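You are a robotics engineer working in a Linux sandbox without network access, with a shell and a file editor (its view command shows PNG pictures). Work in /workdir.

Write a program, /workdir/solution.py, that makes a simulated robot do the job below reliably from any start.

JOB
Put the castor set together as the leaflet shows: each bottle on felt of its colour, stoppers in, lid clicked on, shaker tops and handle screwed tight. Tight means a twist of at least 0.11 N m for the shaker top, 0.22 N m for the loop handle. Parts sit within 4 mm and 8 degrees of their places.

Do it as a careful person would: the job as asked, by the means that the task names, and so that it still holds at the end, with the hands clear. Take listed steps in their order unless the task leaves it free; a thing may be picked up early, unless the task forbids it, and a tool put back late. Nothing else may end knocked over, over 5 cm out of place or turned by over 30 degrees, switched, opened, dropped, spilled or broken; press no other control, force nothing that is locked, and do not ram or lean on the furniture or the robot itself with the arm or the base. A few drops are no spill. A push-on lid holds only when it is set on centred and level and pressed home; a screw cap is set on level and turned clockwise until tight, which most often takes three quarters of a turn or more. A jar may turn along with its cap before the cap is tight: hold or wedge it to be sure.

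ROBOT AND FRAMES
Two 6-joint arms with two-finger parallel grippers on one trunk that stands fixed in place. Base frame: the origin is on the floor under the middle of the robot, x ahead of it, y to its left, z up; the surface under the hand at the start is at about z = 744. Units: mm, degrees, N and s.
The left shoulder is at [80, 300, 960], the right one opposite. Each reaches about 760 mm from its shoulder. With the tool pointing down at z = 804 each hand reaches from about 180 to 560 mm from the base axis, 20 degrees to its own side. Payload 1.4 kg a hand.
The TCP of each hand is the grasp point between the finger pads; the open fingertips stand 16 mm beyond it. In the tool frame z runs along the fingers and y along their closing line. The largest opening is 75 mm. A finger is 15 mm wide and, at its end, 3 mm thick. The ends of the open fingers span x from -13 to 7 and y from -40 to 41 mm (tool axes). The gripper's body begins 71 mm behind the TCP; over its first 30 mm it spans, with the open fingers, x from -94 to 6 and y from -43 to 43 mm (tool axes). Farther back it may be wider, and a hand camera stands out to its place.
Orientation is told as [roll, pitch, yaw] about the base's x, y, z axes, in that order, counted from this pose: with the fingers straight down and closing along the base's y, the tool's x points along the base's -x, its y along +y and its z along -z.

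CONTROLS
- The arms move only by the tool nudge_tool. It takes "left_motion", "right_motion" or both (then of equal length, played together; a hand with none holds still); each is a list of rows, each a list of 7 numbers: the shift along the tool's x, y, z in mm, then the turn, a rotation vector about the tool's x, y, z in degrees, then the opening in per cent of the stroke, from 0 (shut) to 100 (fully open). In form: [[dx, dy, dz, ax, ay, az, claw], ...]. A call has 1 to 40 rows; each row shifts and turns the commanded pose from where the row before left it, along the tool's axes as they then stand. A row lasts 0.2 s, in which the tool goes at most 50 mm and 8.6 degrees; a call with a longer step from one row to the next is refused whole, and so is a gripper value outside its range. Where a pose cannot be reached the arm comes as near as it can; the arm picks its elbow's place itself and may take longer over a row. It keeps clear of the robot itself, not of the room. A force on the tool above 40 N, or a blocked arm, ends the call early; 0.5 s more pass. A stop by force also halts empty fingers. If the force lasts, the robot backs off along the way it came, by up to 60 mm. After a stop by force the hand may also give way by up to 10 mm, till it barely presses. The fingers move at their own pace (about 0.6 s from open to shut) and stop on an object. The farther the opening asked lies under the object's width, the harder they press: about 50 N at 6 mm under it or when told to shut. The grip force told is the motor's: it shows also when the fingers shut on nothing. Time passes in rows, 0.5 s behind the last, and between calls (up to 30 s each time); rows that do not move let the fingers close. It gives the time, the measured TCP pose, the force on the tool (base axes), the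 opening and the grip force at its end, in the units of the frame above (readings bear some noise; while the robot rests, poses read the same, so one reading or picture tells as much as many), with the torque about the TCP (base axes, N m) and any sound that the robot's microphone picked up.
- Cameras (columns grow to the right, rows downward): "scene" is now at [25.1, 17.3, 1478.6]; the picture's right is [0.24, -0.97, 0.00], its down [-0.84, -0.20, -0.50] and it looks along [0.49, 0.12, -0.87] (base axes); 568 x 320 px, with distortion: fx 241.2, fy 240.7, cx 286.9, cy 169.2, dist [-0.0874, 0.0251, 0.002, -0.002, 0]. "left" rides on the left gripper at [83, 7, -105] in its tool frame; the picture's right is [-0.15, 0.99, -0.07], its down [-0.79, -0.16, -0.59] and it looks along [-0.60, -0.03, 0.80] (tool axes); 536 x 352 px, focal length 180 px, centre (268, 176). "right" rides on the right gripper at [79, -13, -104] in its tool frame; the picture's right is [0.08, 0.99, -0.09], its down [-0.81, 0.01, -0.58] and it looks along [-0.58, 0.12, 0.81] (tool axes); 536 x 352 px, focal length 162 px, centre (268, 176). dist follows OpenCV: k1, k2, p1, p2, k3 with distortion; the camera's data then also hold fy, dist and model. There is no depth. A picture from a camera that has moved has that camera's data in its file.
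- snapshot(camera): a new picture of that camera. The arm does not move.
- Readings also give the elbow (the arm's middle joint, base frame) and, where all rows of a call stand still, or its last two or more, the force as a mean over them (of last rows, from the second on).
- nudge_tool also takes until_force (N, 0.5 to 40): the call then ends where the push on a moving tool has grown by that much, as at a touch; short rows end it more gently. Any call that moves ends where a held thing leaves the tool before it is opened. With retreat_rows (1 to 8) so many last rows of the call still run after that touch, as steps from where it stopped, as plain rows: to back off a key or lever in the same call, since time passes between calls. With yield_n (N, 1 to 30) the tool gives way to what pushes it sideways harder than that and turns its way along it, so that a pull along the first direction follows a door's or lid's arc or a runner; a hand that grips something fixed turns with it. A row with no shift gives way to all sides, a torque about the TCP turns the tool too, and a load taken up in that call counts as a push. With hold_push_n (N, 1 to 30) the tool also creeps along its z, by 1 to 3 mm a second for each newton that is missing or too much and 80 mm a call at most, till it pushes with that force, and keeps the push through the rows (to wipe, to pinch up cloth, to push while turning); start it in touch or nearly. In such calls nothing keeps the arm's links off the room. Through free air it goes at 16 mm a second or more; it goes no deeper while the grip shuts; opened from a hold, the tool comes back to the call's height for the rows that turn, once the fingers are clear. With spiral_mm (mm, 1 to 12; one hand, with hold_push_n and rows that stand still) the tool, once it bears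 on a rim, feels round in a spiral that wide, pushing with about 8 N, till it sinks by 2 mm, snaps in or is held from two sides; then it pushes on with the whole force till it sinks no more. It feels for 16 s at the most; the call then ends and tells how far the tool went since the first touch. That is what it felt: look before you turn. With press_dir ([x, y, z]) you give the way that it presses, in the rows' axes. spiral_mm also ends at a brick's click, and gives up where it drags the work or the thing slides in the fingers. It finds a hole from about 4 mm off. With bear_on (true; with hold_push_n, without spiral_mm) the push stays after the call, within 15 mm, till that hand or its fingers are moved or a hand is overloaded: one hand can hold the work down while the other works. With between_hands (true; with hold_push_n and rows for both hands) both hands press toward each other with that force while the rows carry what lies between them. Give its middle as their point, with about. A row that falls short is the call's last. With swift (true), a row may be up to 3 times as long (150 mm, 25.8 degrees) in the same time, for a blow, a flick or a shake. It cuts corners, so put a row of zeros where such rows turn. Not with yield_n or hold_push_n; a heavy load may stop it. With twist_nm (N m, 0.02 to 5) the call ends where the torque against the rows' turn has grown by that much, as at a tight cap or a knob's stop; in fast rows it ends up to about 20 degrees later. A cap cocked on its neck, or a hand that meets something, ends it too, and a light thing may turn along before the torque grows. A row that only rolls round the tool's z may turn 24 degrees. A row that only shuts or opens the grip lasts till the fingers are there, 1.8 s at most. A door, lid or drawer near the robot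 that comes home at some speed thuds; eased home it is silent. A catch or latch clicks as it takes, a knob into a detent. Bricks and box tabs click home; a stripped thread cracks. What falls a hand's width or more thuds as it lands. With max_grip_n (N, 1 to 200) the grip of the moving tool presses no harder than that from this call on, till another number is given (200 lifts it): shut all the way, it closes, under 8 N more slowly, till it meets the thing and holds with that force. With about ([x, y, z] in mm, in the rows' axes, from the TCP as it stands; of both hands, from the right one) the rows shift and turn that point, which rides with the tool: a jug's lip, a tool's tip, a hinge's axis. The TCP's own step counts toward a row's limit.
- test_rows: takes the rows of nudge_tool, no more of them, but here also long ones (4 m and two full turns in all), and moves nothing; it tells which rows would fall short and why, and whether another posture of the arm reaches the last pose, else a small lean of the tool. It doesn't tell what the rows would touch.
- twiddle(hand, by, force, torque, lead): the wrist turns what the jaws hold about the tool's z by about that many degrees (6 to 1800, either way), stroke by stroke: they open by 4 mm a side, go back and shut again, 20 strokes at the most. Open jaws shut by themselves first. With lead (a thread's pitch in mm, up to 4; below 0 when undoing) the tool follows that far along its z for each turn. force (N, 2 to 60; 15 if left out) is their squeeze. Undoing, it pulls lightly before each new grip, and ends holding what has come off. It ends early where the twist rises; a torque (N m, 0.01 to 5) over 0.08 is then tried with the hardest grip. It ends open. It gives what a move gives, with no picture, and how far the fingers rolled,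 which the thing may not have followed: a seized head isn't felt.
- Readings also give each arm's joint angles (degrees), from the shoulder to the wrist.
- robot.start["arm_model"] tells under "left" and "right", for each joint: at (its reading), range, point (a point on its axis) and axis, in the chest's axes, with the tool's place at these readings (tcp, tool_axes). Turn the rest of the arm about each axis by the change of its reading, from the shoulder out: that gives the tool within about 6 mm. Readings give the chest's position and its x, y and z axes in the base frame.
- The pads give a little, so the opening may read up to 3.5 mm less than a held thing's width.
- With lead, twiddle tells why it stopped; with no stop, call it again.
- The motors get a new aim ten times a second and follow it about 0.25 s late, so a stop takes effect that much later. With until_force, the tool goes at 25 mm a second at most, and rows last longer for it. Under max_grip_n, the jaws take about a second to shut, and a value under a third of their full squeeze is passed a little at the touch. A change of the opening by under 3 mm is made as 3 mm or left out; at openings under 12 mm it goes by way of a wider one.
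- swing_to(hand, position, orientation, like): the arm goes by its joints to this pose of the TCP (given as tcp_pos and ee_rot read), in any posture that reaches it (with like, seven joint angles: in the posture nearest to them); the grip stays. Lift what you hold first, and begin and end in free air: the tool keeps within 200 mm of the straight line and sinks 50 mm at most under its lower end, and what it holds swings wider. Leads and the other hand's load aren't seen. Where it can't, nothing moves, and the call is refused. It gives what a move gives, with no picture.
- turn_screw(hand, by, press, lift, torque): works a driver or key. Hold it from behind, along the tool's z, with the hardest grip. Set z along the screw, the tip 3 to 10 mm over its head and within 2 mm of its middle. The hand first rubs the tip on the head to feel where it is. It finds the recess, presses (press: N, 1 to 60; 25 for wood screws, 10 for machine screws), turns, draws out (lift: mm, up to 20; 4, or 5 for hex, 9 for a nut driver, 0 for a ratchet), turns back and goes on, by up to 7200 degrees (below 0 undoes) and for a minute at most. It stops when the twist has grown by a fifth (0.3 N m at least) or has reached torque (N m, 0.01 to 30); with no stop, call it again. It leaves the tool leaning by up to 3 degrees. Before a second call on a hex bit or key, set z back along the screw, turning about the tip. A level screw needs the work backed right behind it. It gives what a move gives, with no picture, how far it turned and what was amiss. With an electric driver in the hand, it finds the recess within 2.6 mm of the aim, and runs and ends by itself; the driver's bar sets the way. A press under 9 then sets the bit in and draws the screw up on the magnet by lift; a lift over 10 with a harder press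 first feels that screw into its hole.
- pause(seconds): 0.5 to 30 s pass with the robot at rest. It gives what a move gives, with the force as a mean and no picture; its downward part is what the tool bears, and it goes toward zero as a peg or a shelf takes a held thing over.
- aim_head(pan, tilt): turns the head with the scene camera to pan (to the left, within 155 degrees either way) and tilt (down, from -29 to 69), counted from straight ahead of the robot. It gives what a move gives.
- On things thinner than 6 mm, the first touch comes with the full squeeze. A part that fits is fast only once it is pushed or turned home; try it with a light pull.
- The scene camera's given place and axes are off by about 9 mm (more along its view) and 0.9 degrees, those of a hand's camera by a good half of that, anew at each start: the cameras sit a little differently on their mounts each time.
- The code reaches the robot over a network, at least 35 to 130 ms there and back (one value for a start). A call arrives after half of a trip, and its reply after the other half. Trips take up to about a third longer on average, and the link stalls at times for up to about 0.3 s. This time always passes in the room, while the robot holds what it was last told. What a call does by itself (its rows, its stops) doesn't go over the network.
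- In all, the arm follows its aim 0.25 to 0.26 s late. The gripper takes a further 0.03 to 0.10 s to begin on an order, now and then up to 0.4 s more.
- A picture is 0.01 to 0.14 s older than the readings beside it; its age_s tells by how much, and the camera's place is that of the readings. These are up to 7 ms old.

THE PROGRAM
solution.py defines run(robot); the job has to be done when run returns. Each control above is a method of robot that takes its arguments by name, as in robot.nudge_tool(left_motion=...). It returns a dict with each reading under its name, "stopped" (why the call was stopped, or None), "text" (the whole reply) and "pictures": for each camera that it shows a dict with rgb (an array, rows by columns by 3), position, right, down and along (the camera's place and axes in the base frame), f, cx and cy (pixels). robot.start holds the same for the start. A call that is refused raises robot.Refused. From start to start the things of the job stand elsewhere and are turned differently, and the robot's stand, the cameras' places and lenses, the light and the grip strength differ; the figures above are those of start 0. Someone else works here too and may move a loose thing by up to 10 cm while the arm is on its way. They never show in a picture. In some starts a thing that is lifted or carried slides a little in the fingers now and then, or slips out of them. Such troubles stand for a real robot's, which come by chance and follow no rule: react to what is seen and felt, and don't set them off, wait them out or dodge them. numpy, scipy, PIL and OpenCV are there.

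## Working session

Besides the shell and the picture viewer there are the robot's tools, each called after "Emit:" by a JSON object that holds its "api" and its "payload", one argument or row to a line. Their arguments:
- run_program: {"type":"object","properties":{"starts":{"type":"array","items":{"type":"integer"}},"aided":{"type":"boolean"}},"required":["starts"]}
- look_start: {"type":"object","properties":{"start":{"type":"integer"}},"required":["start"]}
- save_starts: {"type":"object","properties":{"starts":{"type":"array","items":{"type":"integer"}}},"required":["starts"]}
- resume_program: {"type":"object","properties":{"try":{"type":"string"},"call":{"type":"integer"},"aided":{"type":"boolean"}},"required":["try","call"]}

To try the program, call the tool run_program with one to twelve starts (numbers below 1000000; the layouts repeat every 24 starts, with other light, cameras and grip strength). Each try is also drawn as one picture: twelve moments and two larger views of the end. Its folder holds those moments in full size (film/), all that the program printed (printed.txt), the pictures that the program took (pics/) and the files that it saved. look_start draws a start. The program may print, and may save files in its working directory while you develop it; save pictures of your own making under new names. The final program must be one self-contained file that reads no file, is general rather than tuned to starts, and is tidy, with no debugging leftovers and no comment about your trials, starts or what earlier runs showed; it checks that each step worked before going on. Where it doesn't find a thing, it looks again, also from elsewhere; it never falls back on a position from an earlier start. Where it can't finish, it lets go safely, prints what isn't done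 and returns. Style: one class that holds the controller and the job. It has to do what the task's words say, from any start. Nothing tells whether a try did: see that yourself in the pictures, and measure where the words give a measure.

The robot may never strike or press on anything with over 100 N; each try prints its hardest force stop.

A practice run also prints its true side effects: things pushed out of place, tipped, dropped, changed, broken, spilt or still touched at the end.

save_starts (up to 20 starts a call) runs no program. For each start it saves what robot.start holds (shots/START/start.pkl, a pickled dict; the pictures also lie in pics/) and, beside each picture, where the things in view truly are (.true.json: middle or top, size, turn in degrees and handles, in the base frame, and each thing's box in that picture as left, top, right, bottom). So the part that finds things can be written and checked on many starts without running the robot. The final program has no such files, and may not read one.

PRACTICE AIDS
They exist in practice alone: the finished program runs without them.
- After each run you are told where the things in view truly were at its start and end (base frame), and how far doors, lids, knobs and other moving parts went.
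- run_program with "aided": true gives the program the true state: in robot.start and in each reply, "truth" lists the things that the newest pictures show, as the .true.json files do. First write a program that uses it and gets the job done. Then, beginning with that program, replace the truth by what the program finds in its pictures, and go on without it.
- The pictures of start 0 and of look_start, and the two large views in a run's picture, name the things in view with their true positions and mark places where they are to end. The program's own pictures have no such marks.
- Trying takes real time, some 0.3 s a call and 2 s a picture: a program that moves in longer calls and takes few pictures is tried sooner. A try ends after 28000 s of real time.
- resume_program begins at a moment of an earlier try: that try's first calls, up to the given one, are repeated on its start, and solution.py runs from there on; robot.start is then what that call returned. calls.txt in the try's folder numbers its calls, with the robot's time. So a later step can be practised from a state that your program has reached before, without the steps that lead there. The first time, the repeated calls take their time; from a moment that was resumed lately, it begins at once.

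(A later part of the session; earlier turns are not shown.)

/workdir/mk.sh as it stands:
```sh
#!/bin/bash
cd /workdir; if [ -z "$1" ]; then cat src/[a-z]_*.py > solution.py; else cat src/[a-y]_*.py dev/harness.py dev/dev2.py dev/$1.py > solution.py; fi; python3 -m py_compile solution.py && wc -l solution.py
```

```bash
cd /workdir && cat src/g_parts.py src/m_control.py
```

```text
# ---------------------------------------------------------------- how the parts are handled

PAD = vec(-2, 0, 9)                                       # middle of the finger pads' ends, in the tool's frame
HOVER = pose_of([0, 0, -45])                              # where the hand comes from and goes to
LIFT = 25.0
PROBES = np.vstack([np.zeros(3), circle(2.0, 0, count=6), circle(4.0, 0, count=12)])
# pitch and travel of a thread; rows: how many rows of a stroke lie between two readings of the twist (N m, with the
# arm's friction); snug: the reading that shows the thread's end; tight: the one that is asked for, so many times.
THREADS = {"top": Record(pitch=1.7, travel=5.3, rows=6, press=15, snug=0.18, tight=0.25, times=4),
           "handle": Record(pitch=1.3, travel=6.3, rows=3, press=2, snug=0.24, tight=0.5, times=1)}
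STROKE_STEP = 3.75
TRIES = 9
ROUND = 24                                                # a round part is tried in so many turns
PARTS = {"stand": "stand", "frame": "frame", "holder": "holder", "yellow bottle": "bottle", "red bottle": "bottle",
         "blue jar": "jar", "white shaker": "shaker", "green shaker": "shaker", "handle": "handle", "lid": "lid",
         "top 1": "top", "top 2": "top", "stopper 1": "stopper", "stopper 2": "stopper"}
# What goes on what, in the leaflet's order.
STEPS = {"frame": "stand", "yellow bottle": "frame", "red bottle": "frame", "blue jar": "frame",
         "white shaker": "frame", "green shaker": "frame", "stopper 1": "yellow bottle", "stopper 2": "red bottle",
         "top 1": "white shaker", "top 2": "green shaker", "lid": "blue jar", "handle": "frame"}
# Kinds that look alike are searched for together; the larger come first.
LOOKALIKES = [("frame",), ("holder",), ("bottle", "shaker", "jar"), ("handle",), ("lid", "top", "stopper")]
# symmetry: like turns about its axis; least_score: edge agreement that counts as seen; weight in N;
# tips: the fingertips' height over its foot; width: its width there; seat: its foot's height over the foot of
# what it goes on; depth: how far it goes in to get there; press: the force (N) that sets it on.
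WAYS = {kind: Record(**dict(zip("symmetry least_score weight tips width seat depth press".split(), values)))
        for kind, values in {
            "stand": (1, 0.25, 11.0, 50, 8, 0, 0, 0),
            "holder": (1, 0.3, 0, 0, 0, 0, 0, 0),
            "frame": (5, 0.22, 3.5, 14, 24, 45.5, 38, 4),
            "bottle": (ROUND, 0.15, 1.1, 87, 20, -29.5, 38, 4),
            "shaker": (ROUND, 0.18, 1.1, 73, 24, -29.5, 38, 4),
            "jar": (ROUND, 0.18, 1.1, 66, 30, -29.5, 38, 4),
            "stopper": (ROUND, 0.16, 0.3, 23, 22, 89, 15, 23),
            "top": (ROUND, 0.3, 0.3, 3.5, 31, 85.3, 4.7, 4),
            "lid": (ROUND, 0.3, 0.3, 3.5, 38, 71.5, 10.5, 22),
            "handle": (2, 0.28, 1.0, 53, 22, 34.2, 3.3, 4)}.items()}


def rigid(pose):
    return pose_of(pose[:3, 3], orthonormal(pose[:3, :3]))


def plumb(pose):
    return pose_of(pose[:3, 3], rotation(turn_between(unit(pose[:3, 2]), UP)) @ pose[:3, :3])


def upright(pose):
    return unit(pose[:3, 2])[2] > 0.8


def middle_of(kind, pose):
    return apply(pose, UP * SHAPES[kind].height / 2)


def spins(angles):
    return pose_of(np.zeros(3), rotation(np.multiply.outer(angles, UP)))


def lying_pose(kind):
    """How a part of scale 1 lies on its side at the origin."""
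    shape = SHAPES[kind]
    height, radius, tilt = (LOOP, 9.3, 91.7) if kind == "handle" else (shape.height / 2, shape.radius, 90)
    return pose_of(UP * radius, rotation([tilt, 0, 0])) @ pose_of(-UP * height)


def grips_about(tips, tilts, azimuths):
    """Tool poses about an upright axis, by tilt and azimuth, whose fingertips reach down to a height."""
    tilt, azimuth = box(tilts, azimuths).T
    axes = tool_axes(azimuth, tilt)
    return pose_of((tips + np.abs(axes[:, 2]) @ [8, 0, 7])[:, None] * UP - axes @ PAD, axes)


@functools.lru_cache(None)
def grip_sites(kind, scale):
    """The places by which a part can be carried: its width there, a cost, and the tool poses in the part's frame."""
    way, tilts = WAYS[kind], np.r_[-60:131:10, 35, 44, 47, 53, 56, 125].astype(float)
    azimuths = np.linspace(0, 360 / way.symmetry, round(ROUND / way.symmetry), endpoint=False)
    sites = [(way.width * scale, 0, grips_about(way.tips * scale, tilts, azimuths))]
    if kind == "handle":                                  # by its bulb, or by its loop as if that were a flat ring
        ring = pose_of(UP * LOOP * scale, rotation([-90, 0, 0]))
        sites = [(sites[0][0], 0, sites[0][2] @ pose_of([0, 0, -3])),
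                 (LOOP_WIDTH * scale, 8, ring @ grips_about(-4.5, tilts[abs(tilts - 20) < 45], np.arange(0.0, 360, 15)))]
    skin, free = cKDTree(SHAPES[kind].skin * scale), []
    for width, cost, poses in sites:
        balls = gripper_balls(width + 12)
        gaps = [[(skin.query(apply(pose, balls[:, :3] + back * HOVER[:3, 3]))[0] - balls[:, 3]).min()
                 for back in (0, 0.3, 0.6)] for pose in poses]
        free.append((width, cost, poses[np.min(gaps, 1) > 2.5]))
    return free


class CastorJob:
    """Controls both arms and does the job.  A step that cannot go on raises RuntimeError."""

    def __init__(self, robot):
        self.robot = robot
        self.arms = {hand: make_arm(robot.start, hand) for hand in HANDS}
        self.reading = robot.start
        self.sounds = ""
        self.random = np.random.default_rng(1)
        self.table, self.scale = 744.0, 1.0
        self.things = {name: Record(name=name, kind=kind, shape=SHAPES[kind], pose=None, last_pose=None,
                                    fast=False, done=False, tries=0) for name, kind in PARTS.items()}
        self.views = []
        self.back = vec(-1, 0, 0, -500)
        self.scenery = skin_of([box((100, 145), (-450, 450), (860, 905))] + [
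            lathe([(55, -20), (55, 90)], arm.points[0])[0] for arm in self.arms.values()], 12)

    # ------------------------------------------------------------ moving the arms

    def note(self, reading):
        self.reading = reading
        self.sounds += reading["text"]
        for arm in self.arms.values():
            arm.motors, arm.opening = read_motors(arm, reading), reading[arm.hand + "_grip_width"]

    def drive(self, arm, aims, still=0, **options):
        """Gives the motors one aim per row.  Returns False if the robot cut the motion short."""
        rows = []
        for arm.aim in aims:
            start, end = arm.command, chain(arm, arm.aim)[0]
            step = inverse(start) @ end
            count = int(max(length(step[:3, 3]) / 49, length(turn_of(step[:3, :3])) / 8.5)) + 1
            for pose in blend(start, end, np.arange(1, count + 1) / count):
                step, arm.command = inverse(arm.command) @ pose, pose
                rows.append([*step[:3, 3], *turn_of(step[:3, :3])])
        rows = [[*map(float, row), float(100 * arm.claw / FULL_OPENING)] for row in rows + [[0] * 6] * still]
        whole = True
        while rows and whole:
            self.note(self.robot.nudge_tool(**{arm.hand + "_motion": rows[:40]}, **options))
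            rows = rows[40:]
            if self.reading["stopped"] or any(word in self.reading["text"] for word in ("out of reach", "would meet")):
                self.take_command()
                whole = False
        if arm.held and arm.opening < 4:
            self.carried(arm)
            thing, arm.held = arm.held, None
            expect_weight(arm, 0)
            self.lose(thing, "has slipped out of the fingers")
        return whole

    def take_command(self):
        """Makes the commanded poses known again after the robot has changed them."""
        for hand, arm in self.arms.items():
            arm.aim, arm.command = arm.motors.copy(), read_pose(self.reading, hand)
            self.note(self.robot.swing_to(hand=hand, position=self.reading[hand + "_tcp_pos"],
                                          orientation=self.reading[hand + "_ee_rot"]))

    def follow(self, arm, path, still=2, force=0.0, free=True):
        """Moves through link angles, one set per row, with each motor leading by its friction."""
        aims, reached, run = [], joints_now(arm), np.zeros(6)
        for q in path:
            moves = np.abs(q - reached) > np.where(arm.way * (q - reached) > 0, 0.03, 0.15)
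            way = np.where(moves, np.sign(q - reached), arm.way)
            run = run * (way == arm.way) + moves * np.abs(q - reached)
            arm.way, reached = way, np.where(moves, q, reached)
            lead = way * friction(arm, q) * np.where(run > 0, 1, HOLDING_LEAD)
            aims.append(aim_for(arm, q, lead + (push_lag(arm, q, -UP * force, PAD) if force else 0)))
        doubt = min(np.abs(path[-1] - joints_now(arm)).max() / 20, 1)
        arm.lag_doubt += doubt * np.diag(np.r_[np.full(6, 0.04), 0.04, 0.1, 0.1, 0.1, 0.05, 0.05, 0] ** 2)
        done = self.drive(arm, aims, still)
        if done and free and still:
            learn_lags(arm, run > RUN_UP)
        return done

    def glide(self, arm, goal, speed=8.0, **options):
        """Moves the tool along a straight line, at about that many mm per row."""
        now = tool_now(arm)
        far = max(length(goal[:3, 3] - now[:3, 3]), 3 * length(turn_of(goal[:3, :3] @ now[:3, :3].T)))
        path = solve_joints(arm, blend(now, goal, eased(far / speed)), -3)
        if np.isnan(path).any():
            raise RuntimeError("a pose is out of reach")
        return self.follow(arm, path, **options)

    def settle(self, arm, goal, local=PAD, within=1.0, tries=7, fresh=False):
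        """Brings a point of the tool to within so many mm sideways of where the goal has it.

        A sticking joint makes no small steps, so the joints that are off back away and come again.
        """
        q = solve_joints(arm, goal, -3)
        if np.isnan(q[0]):
            raise RuntimeError("a pose is out of reach")
        jac = tool_jacobian(arm, q, local)
        step, allowed = run_up(jac), vec(within, within, within + 0.7, 1.2, 1.2, 1.2)
        for attempt in range(tries):
            now = joints_now(arm)
            off = sum(group * (length(jac @ ((q - now) * group) / allowed) > 1 or fresh and not attempt)
                      for group in (PITCH_JOINTS, ~PITCH_JOINTS)) > 0
            if not off.any():
                break
            arm.way = np.where(off, np.sign(step), arm.way)
            lead = arm.way * friction(arm, q)
            aims = [aim_for(arm, np.where(off, q - step * back, now), lead * np.where(off, side, HOLDING_LEAD))
                    for back, side in ((1, -1), (1, -1), (1, 1), (0, 1))]
            if self.drive(arm, aims, 2):
                learn_lags(arm, off)
        return jac @ (q - joints_now(arm))

    def bear(self, arm, force=0.0, still=1):
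        """Presses down with a force without moving; with none, the arm rests on its friction."""
        q = joints_now(arm)
        aim = aim_for(arm, q, push_lag(arm, q, -UP * force, PAD) + self.holding_lead(arm) * ~PITCH_JOINTS)
        self.drive(arm, np.linspace(arm.aim, aim, 2 + int(force / 8))[1:], still)

    def holding_lead(self, arm):
        return HOLDING_LEAD * arm.way * friction(arm, arm.motors)

    def dip(self, arm, depth):
        """Lowers the tool by the shoulder alone, which keeps it on its line."""
        q, lead = joints_now(arm), self.holding_lead(arm)
        rate = tool_jacobian(arm, q)[2, 1]
        q[1] -= depth / rate
        for extra in (0.1, 0.5, 1.0):
            arm.way[1], lead[1] = 1, friction(arm, q)[1] + extra
            if not self.drive(arm, [aim_for(arm, q, lead)], 1) or (joints_now(arm)[1] - q[1]) * rate < 1:
                break

    def press(self, arm, tool, force):
        """Pushes down along the upright through a tool pose, harder while nothing gives; returns the height left."""
        push, left = 2.0, tool_now(arm)[2, 3] - tool[2, 3]
        self.sounds = ""
        while push < force + 3 and left > -7 and "heard: snap" not in self.sounds:
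            q, lower = solve_joints(arm, shifted(tool, np.outer([left, left - 1], UP)), -3)
            if np.isnan(q + lower).any() or length(apply(tool_now(arm), PAD)[:2] - apply(tool, PAD)[:2]) > 8:
                break
            arm.way = np.where(PITCH_JOINTS, np.sign(lower - q), arm.way)
            lead = arm.way * friction(arm, q) * PRESSING_LEAD + push_lag(arm, q, -UP * min(push, force), PAD)
            if not self.drive(arm, [aim_for(arm, q, lead)]):
                break
            before, left = left, tool_now(arm)[2, 3] - tool[2, 3]
            push += 3 * (before - left < 0.8)
        return left

    def set_claw(self, arm, opening, **options):
        arm.claw = float(np.clip(opening, 0, FULL_OPENING))
        self.drive(arm, [], 2, **options)

    # ------------------------------------------------------------ keeping clear

    def obstacles(self, arm, *without, more=()):
        """All that an arm could touch; the other arm gives way to it unless that holds something."""
        other = self.arms[OTHER[arm.hand]]
        centres, radii = arm_balls(other, (joints_now(other) if other.held else PARKED)[None], other.opening)
        shell = unit(box(*[(-1, -0.3, 0.3, 1)] * 3))
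        clouds = [skin_now(thing) for thing in self.known(arm.held, *without)]
        return cKDTree(np.vstack(clouds + [*more, self.scenery, *(centres[0, :, None] + radii[:, None, None] * shell)[radii > 9]]))

    def clearance(self, arm, path, obstacles, opening, cargo=()):
        """Room around the arm at each set of link angles; -1000 where these are out of reach."""
        room = np.full(path.shape[:-1], -1000.0)
        valid = ~np.isnan(path[..., 0])
        if valid.any():
            centres, radii = arm_balls(arm, path[valid], opening, cargo)
            gaps = np.minimum(obstacles.query(centres, 1, 0.05, distance_upper_bound=70)[0],
                              centres[..., 2] - self.table + TABLE_LEEWAY)
            room[valid] = (gaps - radii).min(1)
        return room

    def floor(self, arm):
        """The height above which an arm meets no loose part, wherever that has got to."""
        return 10 + max(self.table + thing.shape.height * self.scale if thing.pose is None else skin_now(thing)[:, 2].max()
                        for thing in self.things.values() if not thing.done and thing is not arm.held)

    def find_route(self, arm, goal):
        """Corner points, as link angles, of the shortest free way to the goal, if there is one."""
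        ends = np.array([joints_now(arm), goal])
        obstacles, cargo = self.obstacles(arm), cargo_of(arm)
        nodes = list(ends)
        for q, pose in zip(ends, tool_at(arm, ends)):
            inwards = -bearing(q[0] * arm.axes[0, 2])
            nodes += list(solve_joints(arm, shifted(pose, [UP * up + inwards * back for up, back in DETOURS])))
            nodes.append(np.r_[q[0], PARKED[1:]])
        nodes = np.array([q for q in nodes if not np.isnan(q[0])])
        tips = tool_at(arm, ends)[:, :3, 3]
        room = self.clearance(arm, ends, obstacles, arm.claw, cargo)
        cost = length((nodes[:, None] - nodes) * SWING) + 3
        floor, risk, checked = self.floor(arm), 0.4 if len(self.known()) == len(PARTS) else 2, set()
        while True:
            before, route = dijkstra(cost, indices=0, return_predecessors=True)[1], [1]
            if before[1] < 0:
                return None
            while route[0]:
                route.insert(0, before[route[0]])
            if checked >= set(zip(route, route[1:])):
                return nodes[route]
            leg = min(set(zip(route, route[1:])) - checked)
            checked.add(leg)
            path = np.linspace(*nodes[list(leg)], int(cost[leg] / 1.7) + 2)
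            way = tool_at(arm, path)[:, :3, 3]
            needed = (np.minimum(room, 14) - 2 + 0.3 * np.maximum(length(way[:, None] - tips) - 25, 0)).min(1)
            centres, radii = arm_balls(arm, path[1:], arm.claw, cargo)
            # Loose things may have been moved, so ways that pass over all of them are preferred.
            cost[leg] += risk * length(np.diff(way[:, :2], axis=0))[(centres[..., 2] - radii).min(1) < floor].sum()
            if (self.clearance(arm, path, obstacles, arm.claw, cargo) < np.minimum(needed, 28)).any():
                cost[leg] = cost[leg[::-1]] = np.inf

    def travel(self, arm, goal, still=3, needed=True):
        """Takes the arm to link angles or a tool pose, around whatever is in the way."""
        other = self.arms[OTHER[arm.hand]]
        if goal is not PARKED and not other.held:
            self.park(other)
        goal = goal if goal.ndim == 1 else solve_joints(arm, goal, 0)
        corners = None if np.isnan(goal[0]) else self.find_route(arm, goal)
        if corners is None:
            if needed:
                raise RuntimeError("there is no free way for the %s arm" % arm.hand)
            return False
        path = [a + (b - a) * eased(length((b - a) * SWING) / 5)[:, None] for a, b in zip(corners, corners[1:])]
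        if not self.follow(arm, np.vstack(path), still):
            raise RuntimeError("the %s arm was stopped on its way" % arm.hand)
        return True

    def park(self, arm):
        if np.abs(joints_now(arm) - PARKED).max() > 6:
            self.travel(arm, PARKED, 0)
```

```bash
cd /workdir && cat src/n_survey.py src/p_plan.py
```

```text
    # ------------------------------------------------------------ looking around

    def look(self, arm):
        """A picture of a hand's camera; what the hand holds is masked, except in its attribute in_hand."""
        view = make_view(self.robot.snapshot(camera=arm.hand)["pictures"][arm.hand], arm)
        if arm.held:
            split_view(view, arm.held.shape, view.tool @ arm.grip, self.around(view.tool[:3, 3]))
        return view

    def visit(self, arm, stops, last=None):
        """Takes a picture at each set of link angles that the arm finds a way to."""
        stops, views = list(stops), []
        while stops:
            ahead = length((np.array(stops) - arm.motors) * SWING)
            stop = stops.pop(np.argmin(ahead if last is None else ahead - length((np.array(stops) - last) * SWING)))
            if self.travel(arm, stop, needed=False):
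                views.append(self.look(arm))
        return views

    def tour(self, arm, count, spots, views, forward=(230, 620), tilts=(-30, 45), rivals=20):
        """Adds pictures of the spots to the views, from varied poses above everything that stands on the table."""
        draw, cargo = self.random.uniform, cargo_of(arm)
        tips = draw(*np.transpose([forward, (-70, 520), (170, 255)]), (600, 3)) * [1, SIDE[arm.hand], 1] + UP * self.table
        poses = np.array([pose_of(tip, tool_axes(heading(tip - arm.points[0]) + draw(-75, 75), draw(*tilts), draw(-25, 25)))
                          for tip in tips])
        stops = solve_joints(arm, poses, 6)
        free = self.clearance(arm, stops, self.obstacles(arm), arm.claw, cargo) > 40
        free = np.nonzero(free & (tips @ self.back[:3] > self.back[3]))[0]
        seen, chosen = sum(sight(view.tool, spots) for view in views), []
        for group in np.array_split(free[:rivals * count], count):
            if len(group):
                best = max(group, key=lambda i: np.sum(sight(poses[i], spots) / (0.5 + seen) ** 2))
                seen = seen + sight(poses[best], spots)
                chosen.append(stops[best])
        views += self.visit(arm, chosen)

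    def viewpoints(self, arm, spot, near, count, distance=70, floor=0.0):
        """Link angles, not far from a given set, at which the camera sees a spot from other sides."""
        tilt, azimuth, back = box(range(-30, 71, 20), range(0, 360, 24), distance + vec(0, 45, 100, 170)).T
        axes = tool_axes(azimuth, tilt)
        poses = pose_of(spot - axes[..., 0] * 25 - axes[..., 2] * back[:, None], axes)
        stops = solve_joints(arm, poses, 6)
        free = self.clearance(arm, stops, self.obstacles(arm), arm.claw, cargo_of(arm)) > 25
        free &= (poses[:, 2] @ np.c_[[0, 0, 16, 1], arm.mount[:, 3], [-94, 0, -70, 1]]).min(1) > floor + 20
        stops, eyes = stops[free], apply(poses[free], arm.mount[:3, 3]) - spot
        taken, chosen = [apply(tool_at(arm, near), arm.mount[:3, 3]) - spot], []
        for _ in range(min(count, len(stops))):
            apart = np.degrees(np.arccos(np.clip(unit(eyes) @ unit(np.array(taken)).T, -1, 1))).min(1)
            best = (np.minimum(apart, 50) - length(eyes) / 6 - length((stops - near) * SWING) / 7).argmax()
            taken.append(eyes[best])
            chosen.append(stops[best])
        return chosen

    def survey(self):
        """Calibrates the arms, first from close by and then from as far out as the leaflet allows."""
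        arms, views = list(self.arms.values()), self.views
        for arm in arms:
            self.tour(arm, 16, spread(WORK_AREA, 40, self.table), views, (290, 460), (-20, 30), 3)
        self.find_leaflet(calibrate(arms, views, True))
        for arm in arms[::-1]:
            self.tour(arm, 7, self.table_spots(30), views, (470, 680), (0, 45), 3)
            self.tour(arm, 5, self.table_spots(30), views)
        calibrate(arms, views, False)

    def take_stock(self):
        """Finds the stand, which gives the table's height and the set's size, and then all other parts."""
        stand, views = self.things["stand"], self.views
        for attempt in range(4):
            for arm in self.arms.values() if attempt else ():
                self.tour(arm, 5, self.table_spots(30), views)
            if stand.pose is None:
                fit = find_stand(views, self.table_spots(MAP_STEP))
                if fit.score < WAYS["stand"].least_score:
                    continue
                self.scale = float(length(fit.pose[:3, 0]))
                stand.pose = plumb(fit.pose)
                self.level_table(unit(fit.pose[:3, 2]), fit.pose[:3, 3])
            self.detect(views, self.table_spots(3))
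            if len(self.known()) == len(PARTS):
                break
        if any(self.things[name].pose is None for name in ("stand", "frame")):
            raise RuntimeError("the stand and the frame were not both found")
        feet = np.array([thing.pose[:3, 3] for thing in self.known() if abs(thing.pose[2, 3] - self.table) < 6])
        spans = feet - feet.mean(0)
        slope = np.linalg.solve(spans[:, :2].T @ spans[:, :2] + 200 ** 2 * np.eye(2), spans[:, :2].T @ spans[:, 2])
        self.level_table(unit(np.r_[-slope, 1]), feet.mean(0))
        views.clear()

    def find_leaflet(self, points):
        """Adds the leaflet to the scenery; its line marks the back of the table."""
        x, y, z = points.T
        normal, face = fit_plane(points[(x > 450) & (x < 1100) & (abs(y) < 650) & (abs(z - self.table - 170) < 120)], 4)
        across = unit(np.cross(UP, normal))
        slope = np.cross(normal, across)
        ends = np.percentile(face @ across, [1, 99])
        foot = face.mean(0) + across * (ends.mean() - face.mean(0) @ across)
        foot -= slope * (foot[2] - self.table) / slope[2]
        half = max(np.ptp(ends) / 2 + 20, LEAFLET[0] - np.ptp(ends) / 2)
        self.leaflet = foot + box((-half, half), (-10, LEAFLET[1]), (-4, 0)) @ np.array([across, slope, normal])
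        self.scenery = np.vstack([self.scenery, skin_of([self.leaflet], 5)])
        front = unit(normal * [1, 1, 0])
        self.back = np.r_[front, front @ foot + 30]

    def level_table(self, normal, about):
        """Turns the frame of reference until the table, which has this normal, is level in it."""
        change = turned(np.eye(4), turn_between(normal, UP), about)
        for arm in self.arms.values():
            base = change @ arm_base(arm)
            arm.cal[BASE_TURN], arm.cal[BASE_SHIFT] = turn_of(base[:3, :3]), apply(base, arm.points[0]) - arm.points[0]
        for view in self.views:
            place_view(view)
        for thing in self.known():
            thing.pose[:3, 3] = apply(change, thing.pose[:3, 3])
        self.table = about[2]

    def known(self, *without):
        return [thing for thing in self.things.values() if thing.pose is not None and all(thing is not x for x in without)]

    def around(self, spot, *without):
        held = [arm.held for arm in self.arms.values()]
        return [thing for thing in self.known(*without, *held) if length(thing.pose[:2, 3] - spot[:2]) < 190]

    def table_spots(self, step, edge=0.0):
        spots = spread(WORK_AREA, step, self.table)
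        ahead = spots @ self.back[:3] - self.back[3]
        return free_spots(spots[(ahead > edge - 70) & (ahead < TABLE_DEPTH - edge)], [self.leaflet], edge + 5)

    def detect(self, views, spots, lying=False):
        """Looks among the spots for every part whose place is not known."""
        for kinds in LOOKALIKES:
            wanted = [thing for thing in self.things.values() if thing.kind in kinds and thing.pose is None]
            free, holder = free_spots(spots, map(skin_now, self.known()), 5), self.things["holder"].pose
            if not wanted or not len(free):
                continue
            poses = [holder @ pose_of(at + 12 * UP) for at in SOCKETS if "stopper" in kinds and holder is not None]
            for kind in sorted({thing.kind for thing in wanted}):
                for pose in rough_poses(views, kind, self.scale, free, 5, lying or kind == "handle"):
                    if all(length(pose[:3, 3] - other[:3, 3]) > 4 for other in poses):
                        poses.append(pose)
            finds = []
            for pose in poses:
                colours = body_hues(views, pose)
                names = [name for name, kind in PARTS.items() if kind in kinds
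                         and ("jar" not in kinds or name.startswith(max(colours, key=colours.get)))]
                fits = {kind: refine(views, kind, pose, self.around(pose[:3, 3])) for kind in map(PARTS.get, names)}
                kind = max(fits, key=lambda k: fits[k].score)
                finds += [(fits[kind], thing) for thing in wanted if thing.name in names and thing.kind == kind]
            for fit, thing in sorted(finds, key=lambda find: -find[0].score):
                taken = [middle_of(other.kind, other.pose) for other in self.known() if other.kind in kinds]
                if (thing.pose is None and fit.score > WAYS[thing.kind].least_score
                        and all(length(spot - middle_of(thing.kind, fit.pose)) > 24 for spot in taken)):
                    thing.pose = fit.pose

    def lose(self, thing, how="is not where it was"):
        thing.last_pose, thing.pose, thing.done = thing.pose, None, False
        raise RuntimeError("the %s %s" % (thing.name, how))

    def views_about(self, spot):
        """Pictures of a part of the table, from above all that may stand there."""
        arm = min(self.arms.values(), key=lambda arm: (not arm.held, length(arm.points[0] - spot)))
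        spot = vec(*spot[:2], self.table + 40)
        near = np.r_[heading(spot - arm.points[0]) * np.sign(arm.axes[0, 2]), STRAIGHT_AHEAD[1:] + [20, 0, 60, 0, 0]]
        return self.visit(arm, self.viewpoints(arm, spot, near, 5, 130, self.floor(arm)))

    def search(self, thing):
        """Looks for a part that is not where it was: first close by, then all over the table."""
        spots, stand = self.table_spots(3), self.things["stand"]
        spot = (stand.pose if thing.last_pose is None else thing.last_pose)[:3, 3]
        views = self.views_about(spot)
        for attempt in range(3):
            for arm in self.arms.values() if attempt or not views else ():
                self.tour(arm, 8, self.table_spots(30), views)
            self.recall(views, thing)
            area = spots if attempt else spots[length(spots[:, :2] - spot[:2]) < 130 + thing.shape.height / 2]
            for lying in (False, True):
                if thing.pose is None:
                    thing.fast = False
                    self.detect(views, area, lying)
            if thing.pose is not None:
                return
        raise RuntimeError("the %s cannot be found" % thing.name)

    def recall(self, views, thing):
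        """Tries the places that are known for a lost part: where it was, and its seat, wherever the stand now is."""
        stand = self.things["stand"]
        if thing is stand:
            stand.pose = stand.last_pose
        before = stand.pose
        if not self.refit(views, stand, lately=False):
            fit = find_stand(views, self.table_spots(MAP_STEP), self.scale)
            if fit.score > WAYS["stand"].least_score:
                for part in [stand] + [part for part in self.known() if part.done]:
                    part.pose = fit.pose @ inverse(before) @ part.pose
            elif thing is stand:
                stand.pose = None
        if thing.name in STEPS:
            for thing.pose in (thing.last_pose, self.goal_of(thing), None):
                if thing.pose is not None and self.refit(views, thing, 8, False):
                    break

    def refit(self, views, thing, reach=6.0, lately=True):
        """Fits a part anew.  Returns False, and leaves its pose, unless the views, and the last of them, show it there."""
        others, least = self.around(thing.pose[:3, 3], thing), WAYS[thing.kind].least_score * (0.7 if lately else 0.9)
        fit = refine(views, thing.kind, thing.pose, others, reach + 2)
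        fit.latest = support(views[-1], thing.shape, fit.pose, others) if lately else None
        there = min(fit.score, fit.latest or 1) > least and length((fit.pose - thing.pose)[:2, 3]) < reach
        if there:
            thing.pose = fit.pose
        return there

    def inspect(self, arm, spot, tool, count=2):
        """Pictures of a spot from several sides; the last is taken with the tool at the given pose."""
        last = solve_joints(arm, tool, 0)
        if np.isnan(last[0]):
            raise RuntimeError("a pose is out of reach")
        views = self.visit(arm, self.viewpoints(arm, spot, last, count), last)
        self.travel(arm, last)
        return views + [self.look(arm)]

    # ------------------------------------------------------------ choosing grips

    def rate_poses(self, arm, poses, opening, rise, obstacles):
        """The cost of each tool pose, with the hand's way to it and a rise from it; infinite where that fails."""
        paths = solve_joints(arm, np.array([poses, poses @ pose_of(HOVER[:3, 3] / 2), poses @ HOVER,
                                            shifted(poses, UP * rise)]), 3)
        paths[:, np.isnan(paths).any((0, -1))] = np.nan
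        graze = self.table + 0.5 - poses[..., 2, 3] - (poses[..., 2, :3] @ np.vstack(hand_pieces(opening)[:2]).T).min(-1)
        paths[:, graze > 3] = np.nan
        room = self.clearance(arm, paths, obstacles, opening).min(0)
        spare = np.minimum(paths - arm.cal[:6] - arm.limits[:, 0], arm.limits[:, 1] - paths + arm.cal[:6]).min((0, -1))
        tilt, roll = np.degrees([np.arctan2(-poses[..., 2, 0], -poses[..., 2, 2]), poses[..., 2, 1]])
        cost = (40 / np.clip(room, 1, 16) + 20 / np.minimum(spare, 25) + np.abs(paths[0, ..., 5]) / 120
                + ((tilt - 8) / 35) ** 2 + (roll / 12) ** 2 + 8 * np.maximum(graze, 0))
        return np.where(room > 1, cost, np.inf)

    def rate_grips(self, thing, pose, rise, symmetry, obstacles):
        """For each arm and each grip, the cost and the tool's pose of holding a part where a pose has it."""
        choices, frames = [], rigid(pose) @ spins(np.arange(symmetry) * 360 / symmetry)
        for (hand, arm), (width, risk, grips) in itertools.product(self.arms.items(), grip_sites(thing.kind, self.scale)):
            poses = frames[:, None] @ grips
            cost = risk + self.rate_poses(arm, poses, width + 14, rise, obstacles[hand])
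            choices += [Record(arm=arm, width=width, tool=poses[best, i], cost=cost[best, i])
                        for i, best in enumerate(cost.argmin(0))]
        return choices

    def resting_poses(self, thing):
        """Poses on free parts of the table, handy for the arms, in which a part can be set down."""
        lying = not upright(thing.pose) or thing.kind == "handle"
        size = max(thing.shape.radius, lying * thing.shape.height / 2) * self.scale
        spots = free_spots(self.table_spots(15, size), map(skin_now, self.known(thing)), size + 20)
        gaps = cKDTree(np.vstack([skin_now(x)[:, :2] for x in self.known(thing)])).query(spots[:, :2])[0] - size
        far = np.array([length(spots[:, :2] - arm.points[0, :2]) for arm in self.arms.values()])
        poses = [] if thing.kind == "handle" else [np.eye(4)]
        poses += list(spins(np.arange(0.0, 360, 45)) @ lying_pose(thing.kind)) * lying
        poses = [np.diag([self.scale] * 3 + [1]) @ shifted(p, -middle_of(thing.kind, p) * [1, 1, 0]) for p in poses]
        chosen = {i for reach in (*far, far.max(0))
                  for i in peaks(spots, 2 * np.minimum(gaps, 70) - np.abs(reach - 380), 2, 70)}
        return [shifted(pose, spots[i]) for i in sorted(chosen) for pose in poses]

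    def plan_carry(self, thing, goal, early=False):
        """The first leg of the best way to bring a part to its goal: take, put and the part's pose then.

        Where no grip serves both ends well, the part is set down on the way and taken anew.
        An early leg is made while the stand is empty, and ends where the filled stand will not be in the way.
        """
        way, stops = WAYS[thing.kind], [thing.pose, goal]
        now, obstacles = ({hand: self.obstacles(arm, thing, more=more) for hand, arm in self.arms.items()}
                          for more in ([], self.filling() if early else []))
        choices = [self.rate_grips(thing, thing.pose, LIFT, way.symmetry, now),
                   self.rate_grips(thing, goal, way.depth + LIFT, ROUND if thing.kind == "handle" else way.symmetry,
                                   obstacles if thing.kind == "handle" else now)]
        if early or min(take.cost + 2 * put.cost for take, put in zip(*choices)) > 2 * min(put.cost for put in choices[1]) + 12:
            stops += self.resting_poses(thing)
            choices += [self.rate_grips(thing, pose, LIFT, way.symmetry, obstacles) for pose in stops[2:]]
        costs = np.array([[choice.cost for choice in row] for row in choices])
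        costs[1] *= 2
        legs = np.array([(row + costs).min(1) for row in costs]) + 3
        if early:
            legs[0, 1] = legs[1, 0] = np.inf
        stop = dijkstra(legs, indices=1, return_predecessors=True)[1][0]
        if stop < 0:
            raise RuntimeError("no grip brings the %s to its place" % thing.name)
        grip = (costs[0] + costs[stop]).argmin()
        return choices[0][grip], choices[stop][grip], stops[stop]

    def filling(self):
        """The surfaces of the five bottles once they are in the stand."""
        return [apply(self.goal_of(self.things[name]), SHAPES["bottle"].skin) for name in STEPS if name.split()[0] in SEATS]

    def will_be_hidden(self, thing):
        """Whether a part will be much harder to take when the stand is filled."""
        now, later = (min(choice.cost for choice in self.rate_grips(
            thing, thing.pose, LIFT, WAYS[thing.kind].symmetry,
            {hand: self.obstacles(arm, *self.known(self.things["holder"]), more=more) for hand, arm in self.arms.items()}))
            for more in ([], self.filling()))
        return later > now + 8

    def plan_stroke(self, thing):
        """The best grip on a part that has been set on, and how far it can be turned clockwise from there."""
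        step, tilts, plans = 7.5, np.arange(0.0, 91, 10), []
        turns = np.arange(0, 360, step)
        if thing.kind == "handle":                        # by the loop's faces or across it
            tips, widths = LOOP * self.scale - 8, {0: LOOP_WIRE, 90: LOOP_WIDTH, 180: LOOP_WIRE, 270: LOOP_WIDTH}
        elif thing.kind == "lid":                         # by the knob, so that the fingertips bear on the dome
            tips, widths = KNOB * self.scale, dict.fromkeys(turns, KNOB_WIDTH)
        else:
            tips, widths = WAYS[thing.kind].tips * self.scale, dict.fromkeys(turns, WAYS[thing.kind].width)
        frame = pose_of(thing.pose[:3, 3], rotation(UP * heading(thing.pose[:3, 0])))
        poses = (frame @ grips_about(tips, tilts, -turns)).reshape(len(tilts), -1, 4, 4)
        for arm, width in itertools.product(self.arms.values(), set(widths.values())):
            costs = self.rate_poses(arm, poses, width * self.scale + 14, 0, self.obstacles(arm, thing))
            for i, j in zip(*np.nonzero(costs < np.inf)):
                if widths.get(turns[j]) == width:
                    merit = (turns if thing.kind in THREADS else 1) / (np.maximum.accumulate(np.roll(costs[i], -j)) + 6)
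                    plans.append(Record(arm=arm, width=width * self.scale, tool=poses[i, j],
                                        turn=turns[merit.argmax()], merit=merit.max()))
        if not any(plan.merit for plan in plans):
            raise RuntimeError("no grip fastens the %s" % thing.name)
        return max(plans, key=lambda plan: plan.merit)

    def goal_of(self, thing):
        """The pose in which a part is set on what it goes on."""
        base = self.things[STEPS[thing.name]]
        base = base.pose if base.done or base.name not in STEPS else self.goal_of(base)
        seat = SEATS.get(thing.name.split()[0], 0) + UP * WAYS[thing.kind].seat
        return pose_of(apply(base, seat), rotation(UP * heading(base[:3, 0])) * self.scale)
```

```bash
cd /workdir && cat src/q_hand.py src/r_fasten.py src/s_job.py src/z_run.py; ./mk.sh full
```

```text
    # ------------------------------------------------------------ taking and setting down

    def grasp(self, arm, thing, tool, width, force=200):
        """Brings a hovering hand to a tool pose and closes it on a part of that width."""
        for back, within in ((22, 2.5), (0, 1.5)):
            pose = tool @ pose_of([0, 0, -back])
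            self.glide(arm, pose, 6)
            if length(apply(tool_now(arm), PAD) - apply(pose, PAD)) > 13:
                raise RuntimeError("the hand does not get to the %s" % thing.name)
            self.settle(arm, pose, within=within, tries=3)
        self.bear(arm, still=0)
        self.set_claw(arm, 0, max_grip_n=force)
        if abs(arm.opening + 1 - width) > 4.5:
            self.set_claw(arm, max(width, arm.opening) + 15)
            raise RuntimeError("the fingers missed the %s" % thing.name)

    def take(self, thing, choice):
        """Lifts a part, after making sure where it is."""
        arm, grip = choice.arm, inverse(rigid(thing.pose)) @ choice.tool
        arm.claw = min(choice.width + 15, FULL_OPENING)
        if not self.refit(self.inspect(arm, apply(choice.tool, PAD), choice.tool @ HOVER), thing):
            self.lose(thing)
        self.grasp(arm, thing, rigid(thing.pose) @ grip, choice.width)
        grip = inverse(tool_now(arm)) @ thing.pose
        axis = unit(grip[:3, 2])
        if abs(axis[1]) < 0.15:                           # the pads centre and straighten what they close on
            between = grip[:3, 3] + axis * (axis @ (PAD - grip[:3, 3]))
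            grip = shifted(turned(grip, turn_between(axis, unit(axis * [1, 0, 1])), between), [0, -between[1], 0])
        arm.held, arm.grip, arm.width = thing, grip, arm.opening
        expect_weight(arm, WAYS[thing.kind].weight * self.scale ** 3)
        self.glide(arm, shifted(tool_now(arm), UP * LIFT), 6)
        self.check_grip(arm, [self.look(arm)])

    def carried(self, arm):
        """The pose of the held part."""
        arm.held.pose = tool_now(arm) @ arm.grip
        return arm.held.pose

    def check_grip(self, arm, views):
        arm.grip = fit_in_hand(views, arm.held.kind, arm.grip).pose
        if abs(arm.opening - arm.width) > 6:
            raise RuntimeError("the %s has shifted in the fingers" % arm.held.name)

    def tool_for(self, arm, goal, tool):
        """The tool pose near a planned one that gives the held part the goal's place and axis."""
        pose = tool @ arm.grip
        tool = turned(tool, turn_between(unit(pose[:3, 2]), unit(goal[:3, 2])), pose[:3, 3])
        if arm.held.kind == "frame":
            tool = turned(tool, UP * wrap(heading(goal[:3, 0]) - heading((tool @ arm.grip)[:3, 0]), 72), pose[:3, 3])
        return shifted(tool, goal[:3, 3] - pose[:3, 3])

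    def lower(self, arm, tool, force):
        """Goes down towards a tool pose until something bears that force; returns the height that is left."""
        left = tool_now(arm)[2, 3] - tool[2, 3]
        while left > 9 and force < 5:
            self.glide(arm, shifted(tool, UP * (left - 7)), 4, free=False, still=0)
            before, left = left, tool_now(arm)[2, 3] - tool[2, 3]
            if before - left < 2:
                break
        return self.press(arm, tool, force)

    def probe(self, arm, tool, depth, force):
        """Sets the held part just over a seat of that depth and lowers it; returns the height that is left."""
        q = solve_joints(arm, shifted(tool, UP * depth), -3)
        if np.isnan(q[0]):
            raise RuntimeError("a pose is out of reach")
        q[1] += 3.5 / tool_jacobian(arm, q)[2, 1]
        above = tool_at(arm, q)
        self.glide(arm, shifted(above, UP * 4), 5)
        self.settle(arm, above, arm.grip[:3, 3], 0.6, fresh=True)
        self.carried(arm)
        self.dip(arm, tool_now(arm)[2, 3] - tool[2, 3] - depth + 3)
        left = self.lower(arm, tool, force)
        self.bear(arm)
        return left

    def insert(self, arm, tool, offsets):
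        """Lowers the held part into its seat; where it catches on the rim, it is tried a little to each side."""
        thing, way = arm.held, WAYS[arm.held.kind]
        depth = way.depth * self.scale
        if thing.kind in THREADS:                         # these seats are so shallow that the rim is felt first
            tool = shifted(tool, UP * (self.probe(arm, shifted(tool, 5.5 * tool[:3, 1]), depth, way.press) - depth))
        for offset in offsets:
            if self.probe(arm, shifted(tool, offset), depth, way.press) < min(depth / 2, 6):
                if thing.kind not in THREADS or self.start_thread(arm, thing):
                    return True
        return False

    def seat(self, arm, planned):
        """Puts the held part on what it goes on, after a close look at both."""
        thing = arm.held
        base, depth = self.things[STEPS[thing.name]], WAYS[thing.kind].depth * self.scale
        for offsets in (PROBES[:7], PROBES):
            goal = self.goal_of(thing)
            over = shifted(self.tool_for(arm, goal, planned), UP * (depth + LIFT - 5))
            views = self.inspect(arm, goal[:3, 3] + UP * depth, over)
            self.check_grip(arm, views)
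            if not self.refit(views, base):
                self.lose(base)
            if self.insert(arm, self.tool_for(arm, self.goal_of(thing), planned), offsets):
                return self.release(arm)
            self.glide(arm, over)
        raise RuntimeError("the %s does not go into its seat" % thing.name)

    def release(self, arm):
        """Opens the hand and draws it back."""
        if arm.held:
            self.carried(arm)
        expect_weight(arm, 0)
        self.bear(arm, still=0)
        self.set_claw(arm, arm.opening + 13)
        arm.held = None
        self.glide(arm, tool_now(arm) @ HOVER)

    def carry(self, thing, early=False):
        """Brings a part to its place, or to where it can be taken anew on the way there."""
        goal = self.goal_of(thing)
        take, put, stop = self.plan_carry(thing, goal, early)
        arm = take.arm
        self.take(thing, take)
        if stop is goal:
            self.seat(arm, put.tool)
        else:
            self.set_down(arm, self.tool_for(arm, stop, put.tool))
        if upright(stop):
            thing.pose = pose_of(stop[:3, 3], plumb(thing.pose)[:3, :3])
        self.review(arm, thing)

    def put_away(self, arm):
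        """Sets what a hand holds on a free part of the table."""
        thing = arm.held
        self.carried(arm)
        rests = np.array([rigid(pose) for pose in self.resting_poses(thing)]).reshape(-1, 1, 4, 4)
        tools = (rests @ spins(np.arange(ROUND) * 360 / ROUND) @ inverse(rigid(arm.grip))).reshape(-1, 4, 4)
        costs = self.rate_poses(arm, tools, arm.opening + 13, LIFT, self.obstacles(arm))
        if not (costs < np.inf).any():
            raise RuntimeError("there is no free place for the %s" % thing.name)
        self.set_down(arm, tools[costs.argmin()])

    def set_down(self, arm, tool):
        self.travel(arm, shifted(tool, UP * (LIFT - 5)))
        self.lower(arm, tool, 3)
        self.release(arm)

    def review(self, arm, thing):
        """Sees where a part has come to rest."""
        stops = self.viewpoints(arm, middle_of(thing.kind, thing.pose), joints_now(arm), 1, 60 + thing.shape.height / 2)
        views = [self.look(arm)] + self.visit(arm, stops)
        if not self.refit(views, thing):
            self.lose(thing)

    # ------------------------------------------------------------ fastening

    def arc(self, arm, thing, turn):
        """Tool poses, one per row, that turn a part clockwise about its upright axis."""
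        return turned(tool_now(arm), np.multiply.outer(np.arange(0, turn + 1, STROKE_STEP), -UP), thing.pose[:3, 3])

    def start_thread(self, arm, thing):
        """Turns a part that has just been set on as far as the grip allows.  Returns whether it can be let go."""
        self.carried(arm)
        poses = self.arc(arm, thing, 200)
        costs = self.rate_poses(arm, poses, arm.opening + 13, 0, self.obstacles(arm))
        path = solve_joints(arm, poses[:max(np.cumprod(costs < max(15, costs[0] + 2)).sum(), 1)], -3)
        self.follow(arm, path, 1, 6, False)
        if thing.kind != "handle":
            return True
        tool = tool_now(arm)                              # the handle would topple unless a light pull shows it fast
        self.glide(arm, shifted(tool, UP * 12), 4, free=False)
        fast = tool_now(arm)[2, 3] < tool[2, 3] + 5
        if fast:
            self.glide(arm, tool, 4, free=False)
        else:
            self.follow(arm, path[::-1] + joints_now(arm) - path[-1])
        return fast

    def regrip(self, thing):
        plan = self.plan_stroke(thing)
        plan.arm.claw = min(plan.width + 15, FULL_OPENING)
        self.travel(plan.arm, plan.tool @ HOVER)
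        self.grasp(plan.arm, thing, plan.tool, plan.width)
        return plan

    def stroke(self, arm, thing, turn, press):
        """Turns a gripped part clockwise while pressing it down; returns the twists that were read on the way."""
        thread, poses, twists = THREADS[thing.kind], self.arc(arm, thing, turn), [0.0]
        path = [q for q in solve_joints(arm, poses[1:], -3) if not np.isnan(q[0])]
        self.bear(arm, press)
        while path and sum(twist > thread.tight for twist in twists) < thread.times:
            rows = thread.rows if twists[-1] < thread.snug else thread.rows // 2
            if not self.follow(arm, path[:rows], 1, press, False):
                break
            path = path[rows:]
            twists.append(self.reading[arm.hand + "_wrist_torque"][2])
        turn = wrap(heading(poses[0, :3, 1]) - heading(tool_now(arm)[:3, 1]) - turn / 2) + turn / 2
        thing.pose = turned(thing.pose, -UP * turn, thing.pose[:3, 3])
        thing.pose[2, 3] = max(thing.pose[2, 3] - thread.pitch * self.scale * turn / 360,
                               self.goal_of(thing)[2, 3] - thread.travel * self.scale)
        return np.array(twists)

    def screw(self, thing):
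        """Turns a part stroke by stroke until it is tight.  Pressing on a top keeps its shaker from turning along."""
        thread, press = THREADS[thing.kind], THREADS[thing.kind].press
        for _ in range(int(8 * thread.travel / thread.pitch)):
            plan = self.regrip(thing)
            twists = self.stroke(plan.arm, thing, plan.turn, press)
            self.release(plan.arm)
            if np.count_nonzero(twists > thread.tight) >= thread.times:
                return
            if np.median(twists) > thread.snug:
                press = min(press + 3, 1.4 * thread.press)
        raise RuntimeError("the %s does not get tight" % thing.name)

    def is_home(self, thing):
        if thing.kind == "lid":
            return "heard: snap" in self.sounds
        return thing.pose[2, 3] < self.goal_of(thing)[2, 3] + 2.5

    def push_home(self, thing):
        for force in (28, 34):
            if not self.is_home(thing):
                arm = self.regrip(thing).arm
                self.press(arm, shifted(tool_now(arm), UP * (self.goal_of(thing) - thing.pose)[2, 3]), force)
                self.release(arm)
                self.review(arm, thing)
        if not self.is_home(thing):
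            raise RuntimeError("the %s does not go home" % thing.name)

    # ------------------------------------------------------------ the job

    def in_place(self, thing):
        off = (thing.pose - self.goal_of(thing))[:3, 3]
        return upright(thing.pose) and length(off[:2]) < 6 and -12 < off[2] < (10 if thing.kind == "stopper" else 5)

    def advance(self, thing):
        """Takes a step on from whatever state its part is in."""
        for name in ("stand", *STEPS):
            part = self.things[name]
            if part.pose is None and (part is thing or part.last_pose is not None):
                self.search(part)
        for arm in self.arms.values():
            if arm.held:
                self.put_away(arm)
        for part in self.known() if thing.kind == "frame" and thing.tries < 4 else ():
            if part.kind in ("stopper", "top", "lid", "handle") and self.will_be_hidden(part):
                self.carry(part, early=True)
        if not self.in_place(thing):
            self.carry(thing)
        if self.in_place(thing):
            if thing.kind in THREADS and not thing.fast:
                self.screw(thing)
            elif thing.kind in ("stopper", "lid") and not thing.fast:
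                self.push_home(thing)
            thing.fast = thing.done = True

    def get_clear(self, arm):
        """Takes a hand out from between the things after a mishap."""
        tool = tool_now(arm)
        if self.clearance(arm, joints_now(arm)[None], self.obstacles(arm), arm.opening, cargo_of(arm))[0] < 10:
            with contextlib.suppress(RuntimeError):
                if arm.held:
                    self.glide(arm, shifted(tool, UP * LIFT), 5)
                else:
                    self.release(arm)

    def assemble(self):
        """Does the steps that are still open in the leaflet's order, each in several tries if need be."""
        while self.undone():
            thing = self.undone()[0]
            thing.tries += 1
            if thing.tries > TRIES:
                raise RuntimeError("the %s could not be put in its place" % thing.name)
            try:
                self.advance(thing)
            except (RuntimeError, self.robot.Refused) as mishap:
                print("Trying again: %s." % mishap)
                for arm in self.arms.values():
                    self.get_clear(arm)

    def undone(self):
        return [self.things[name] for name in STEPS if not self.things[name].done]

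    def check_set(self):
        """Looks the whole set over; a part that is not seen in its place is open again."""
        views = self.views_about(self.things["stand"].pose[:3, 3])
        self.refit(views, self.things["stand"], lately=False)
        for thing in map(self.things.get, STEPS):
            self.refit(views, thing, lately=False)
            thing.done = self.in_place(thing)

    def withdraw(self):
        """Sets down whatever is still held and takes both arms away from the table."""
        for arm, action in itertools.product(self.arms.values(), (self.put_away, self.park)):
            with contextlib.suppress(RuntimeError, self.robot.Refused):
                if arm.held or action == self.park:
                    action(arm)

    def run(self):
        try:
            self.survey()
            self.take_stock()
            self.assemble()
            self.check_set()
            self.assemble()
        except (RuntimeError, self.robot.Refused) as failure:
            print("Giving up: %s." % failure)
        self.withdraw()
        names = [thing.name for thing in self.undone()]
        print("Not done: %s." % ", ".join(names) if names else "The castor set is assembled.")


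def run(robot):
    CastorJob(robot).run()
2016 solution.py
```

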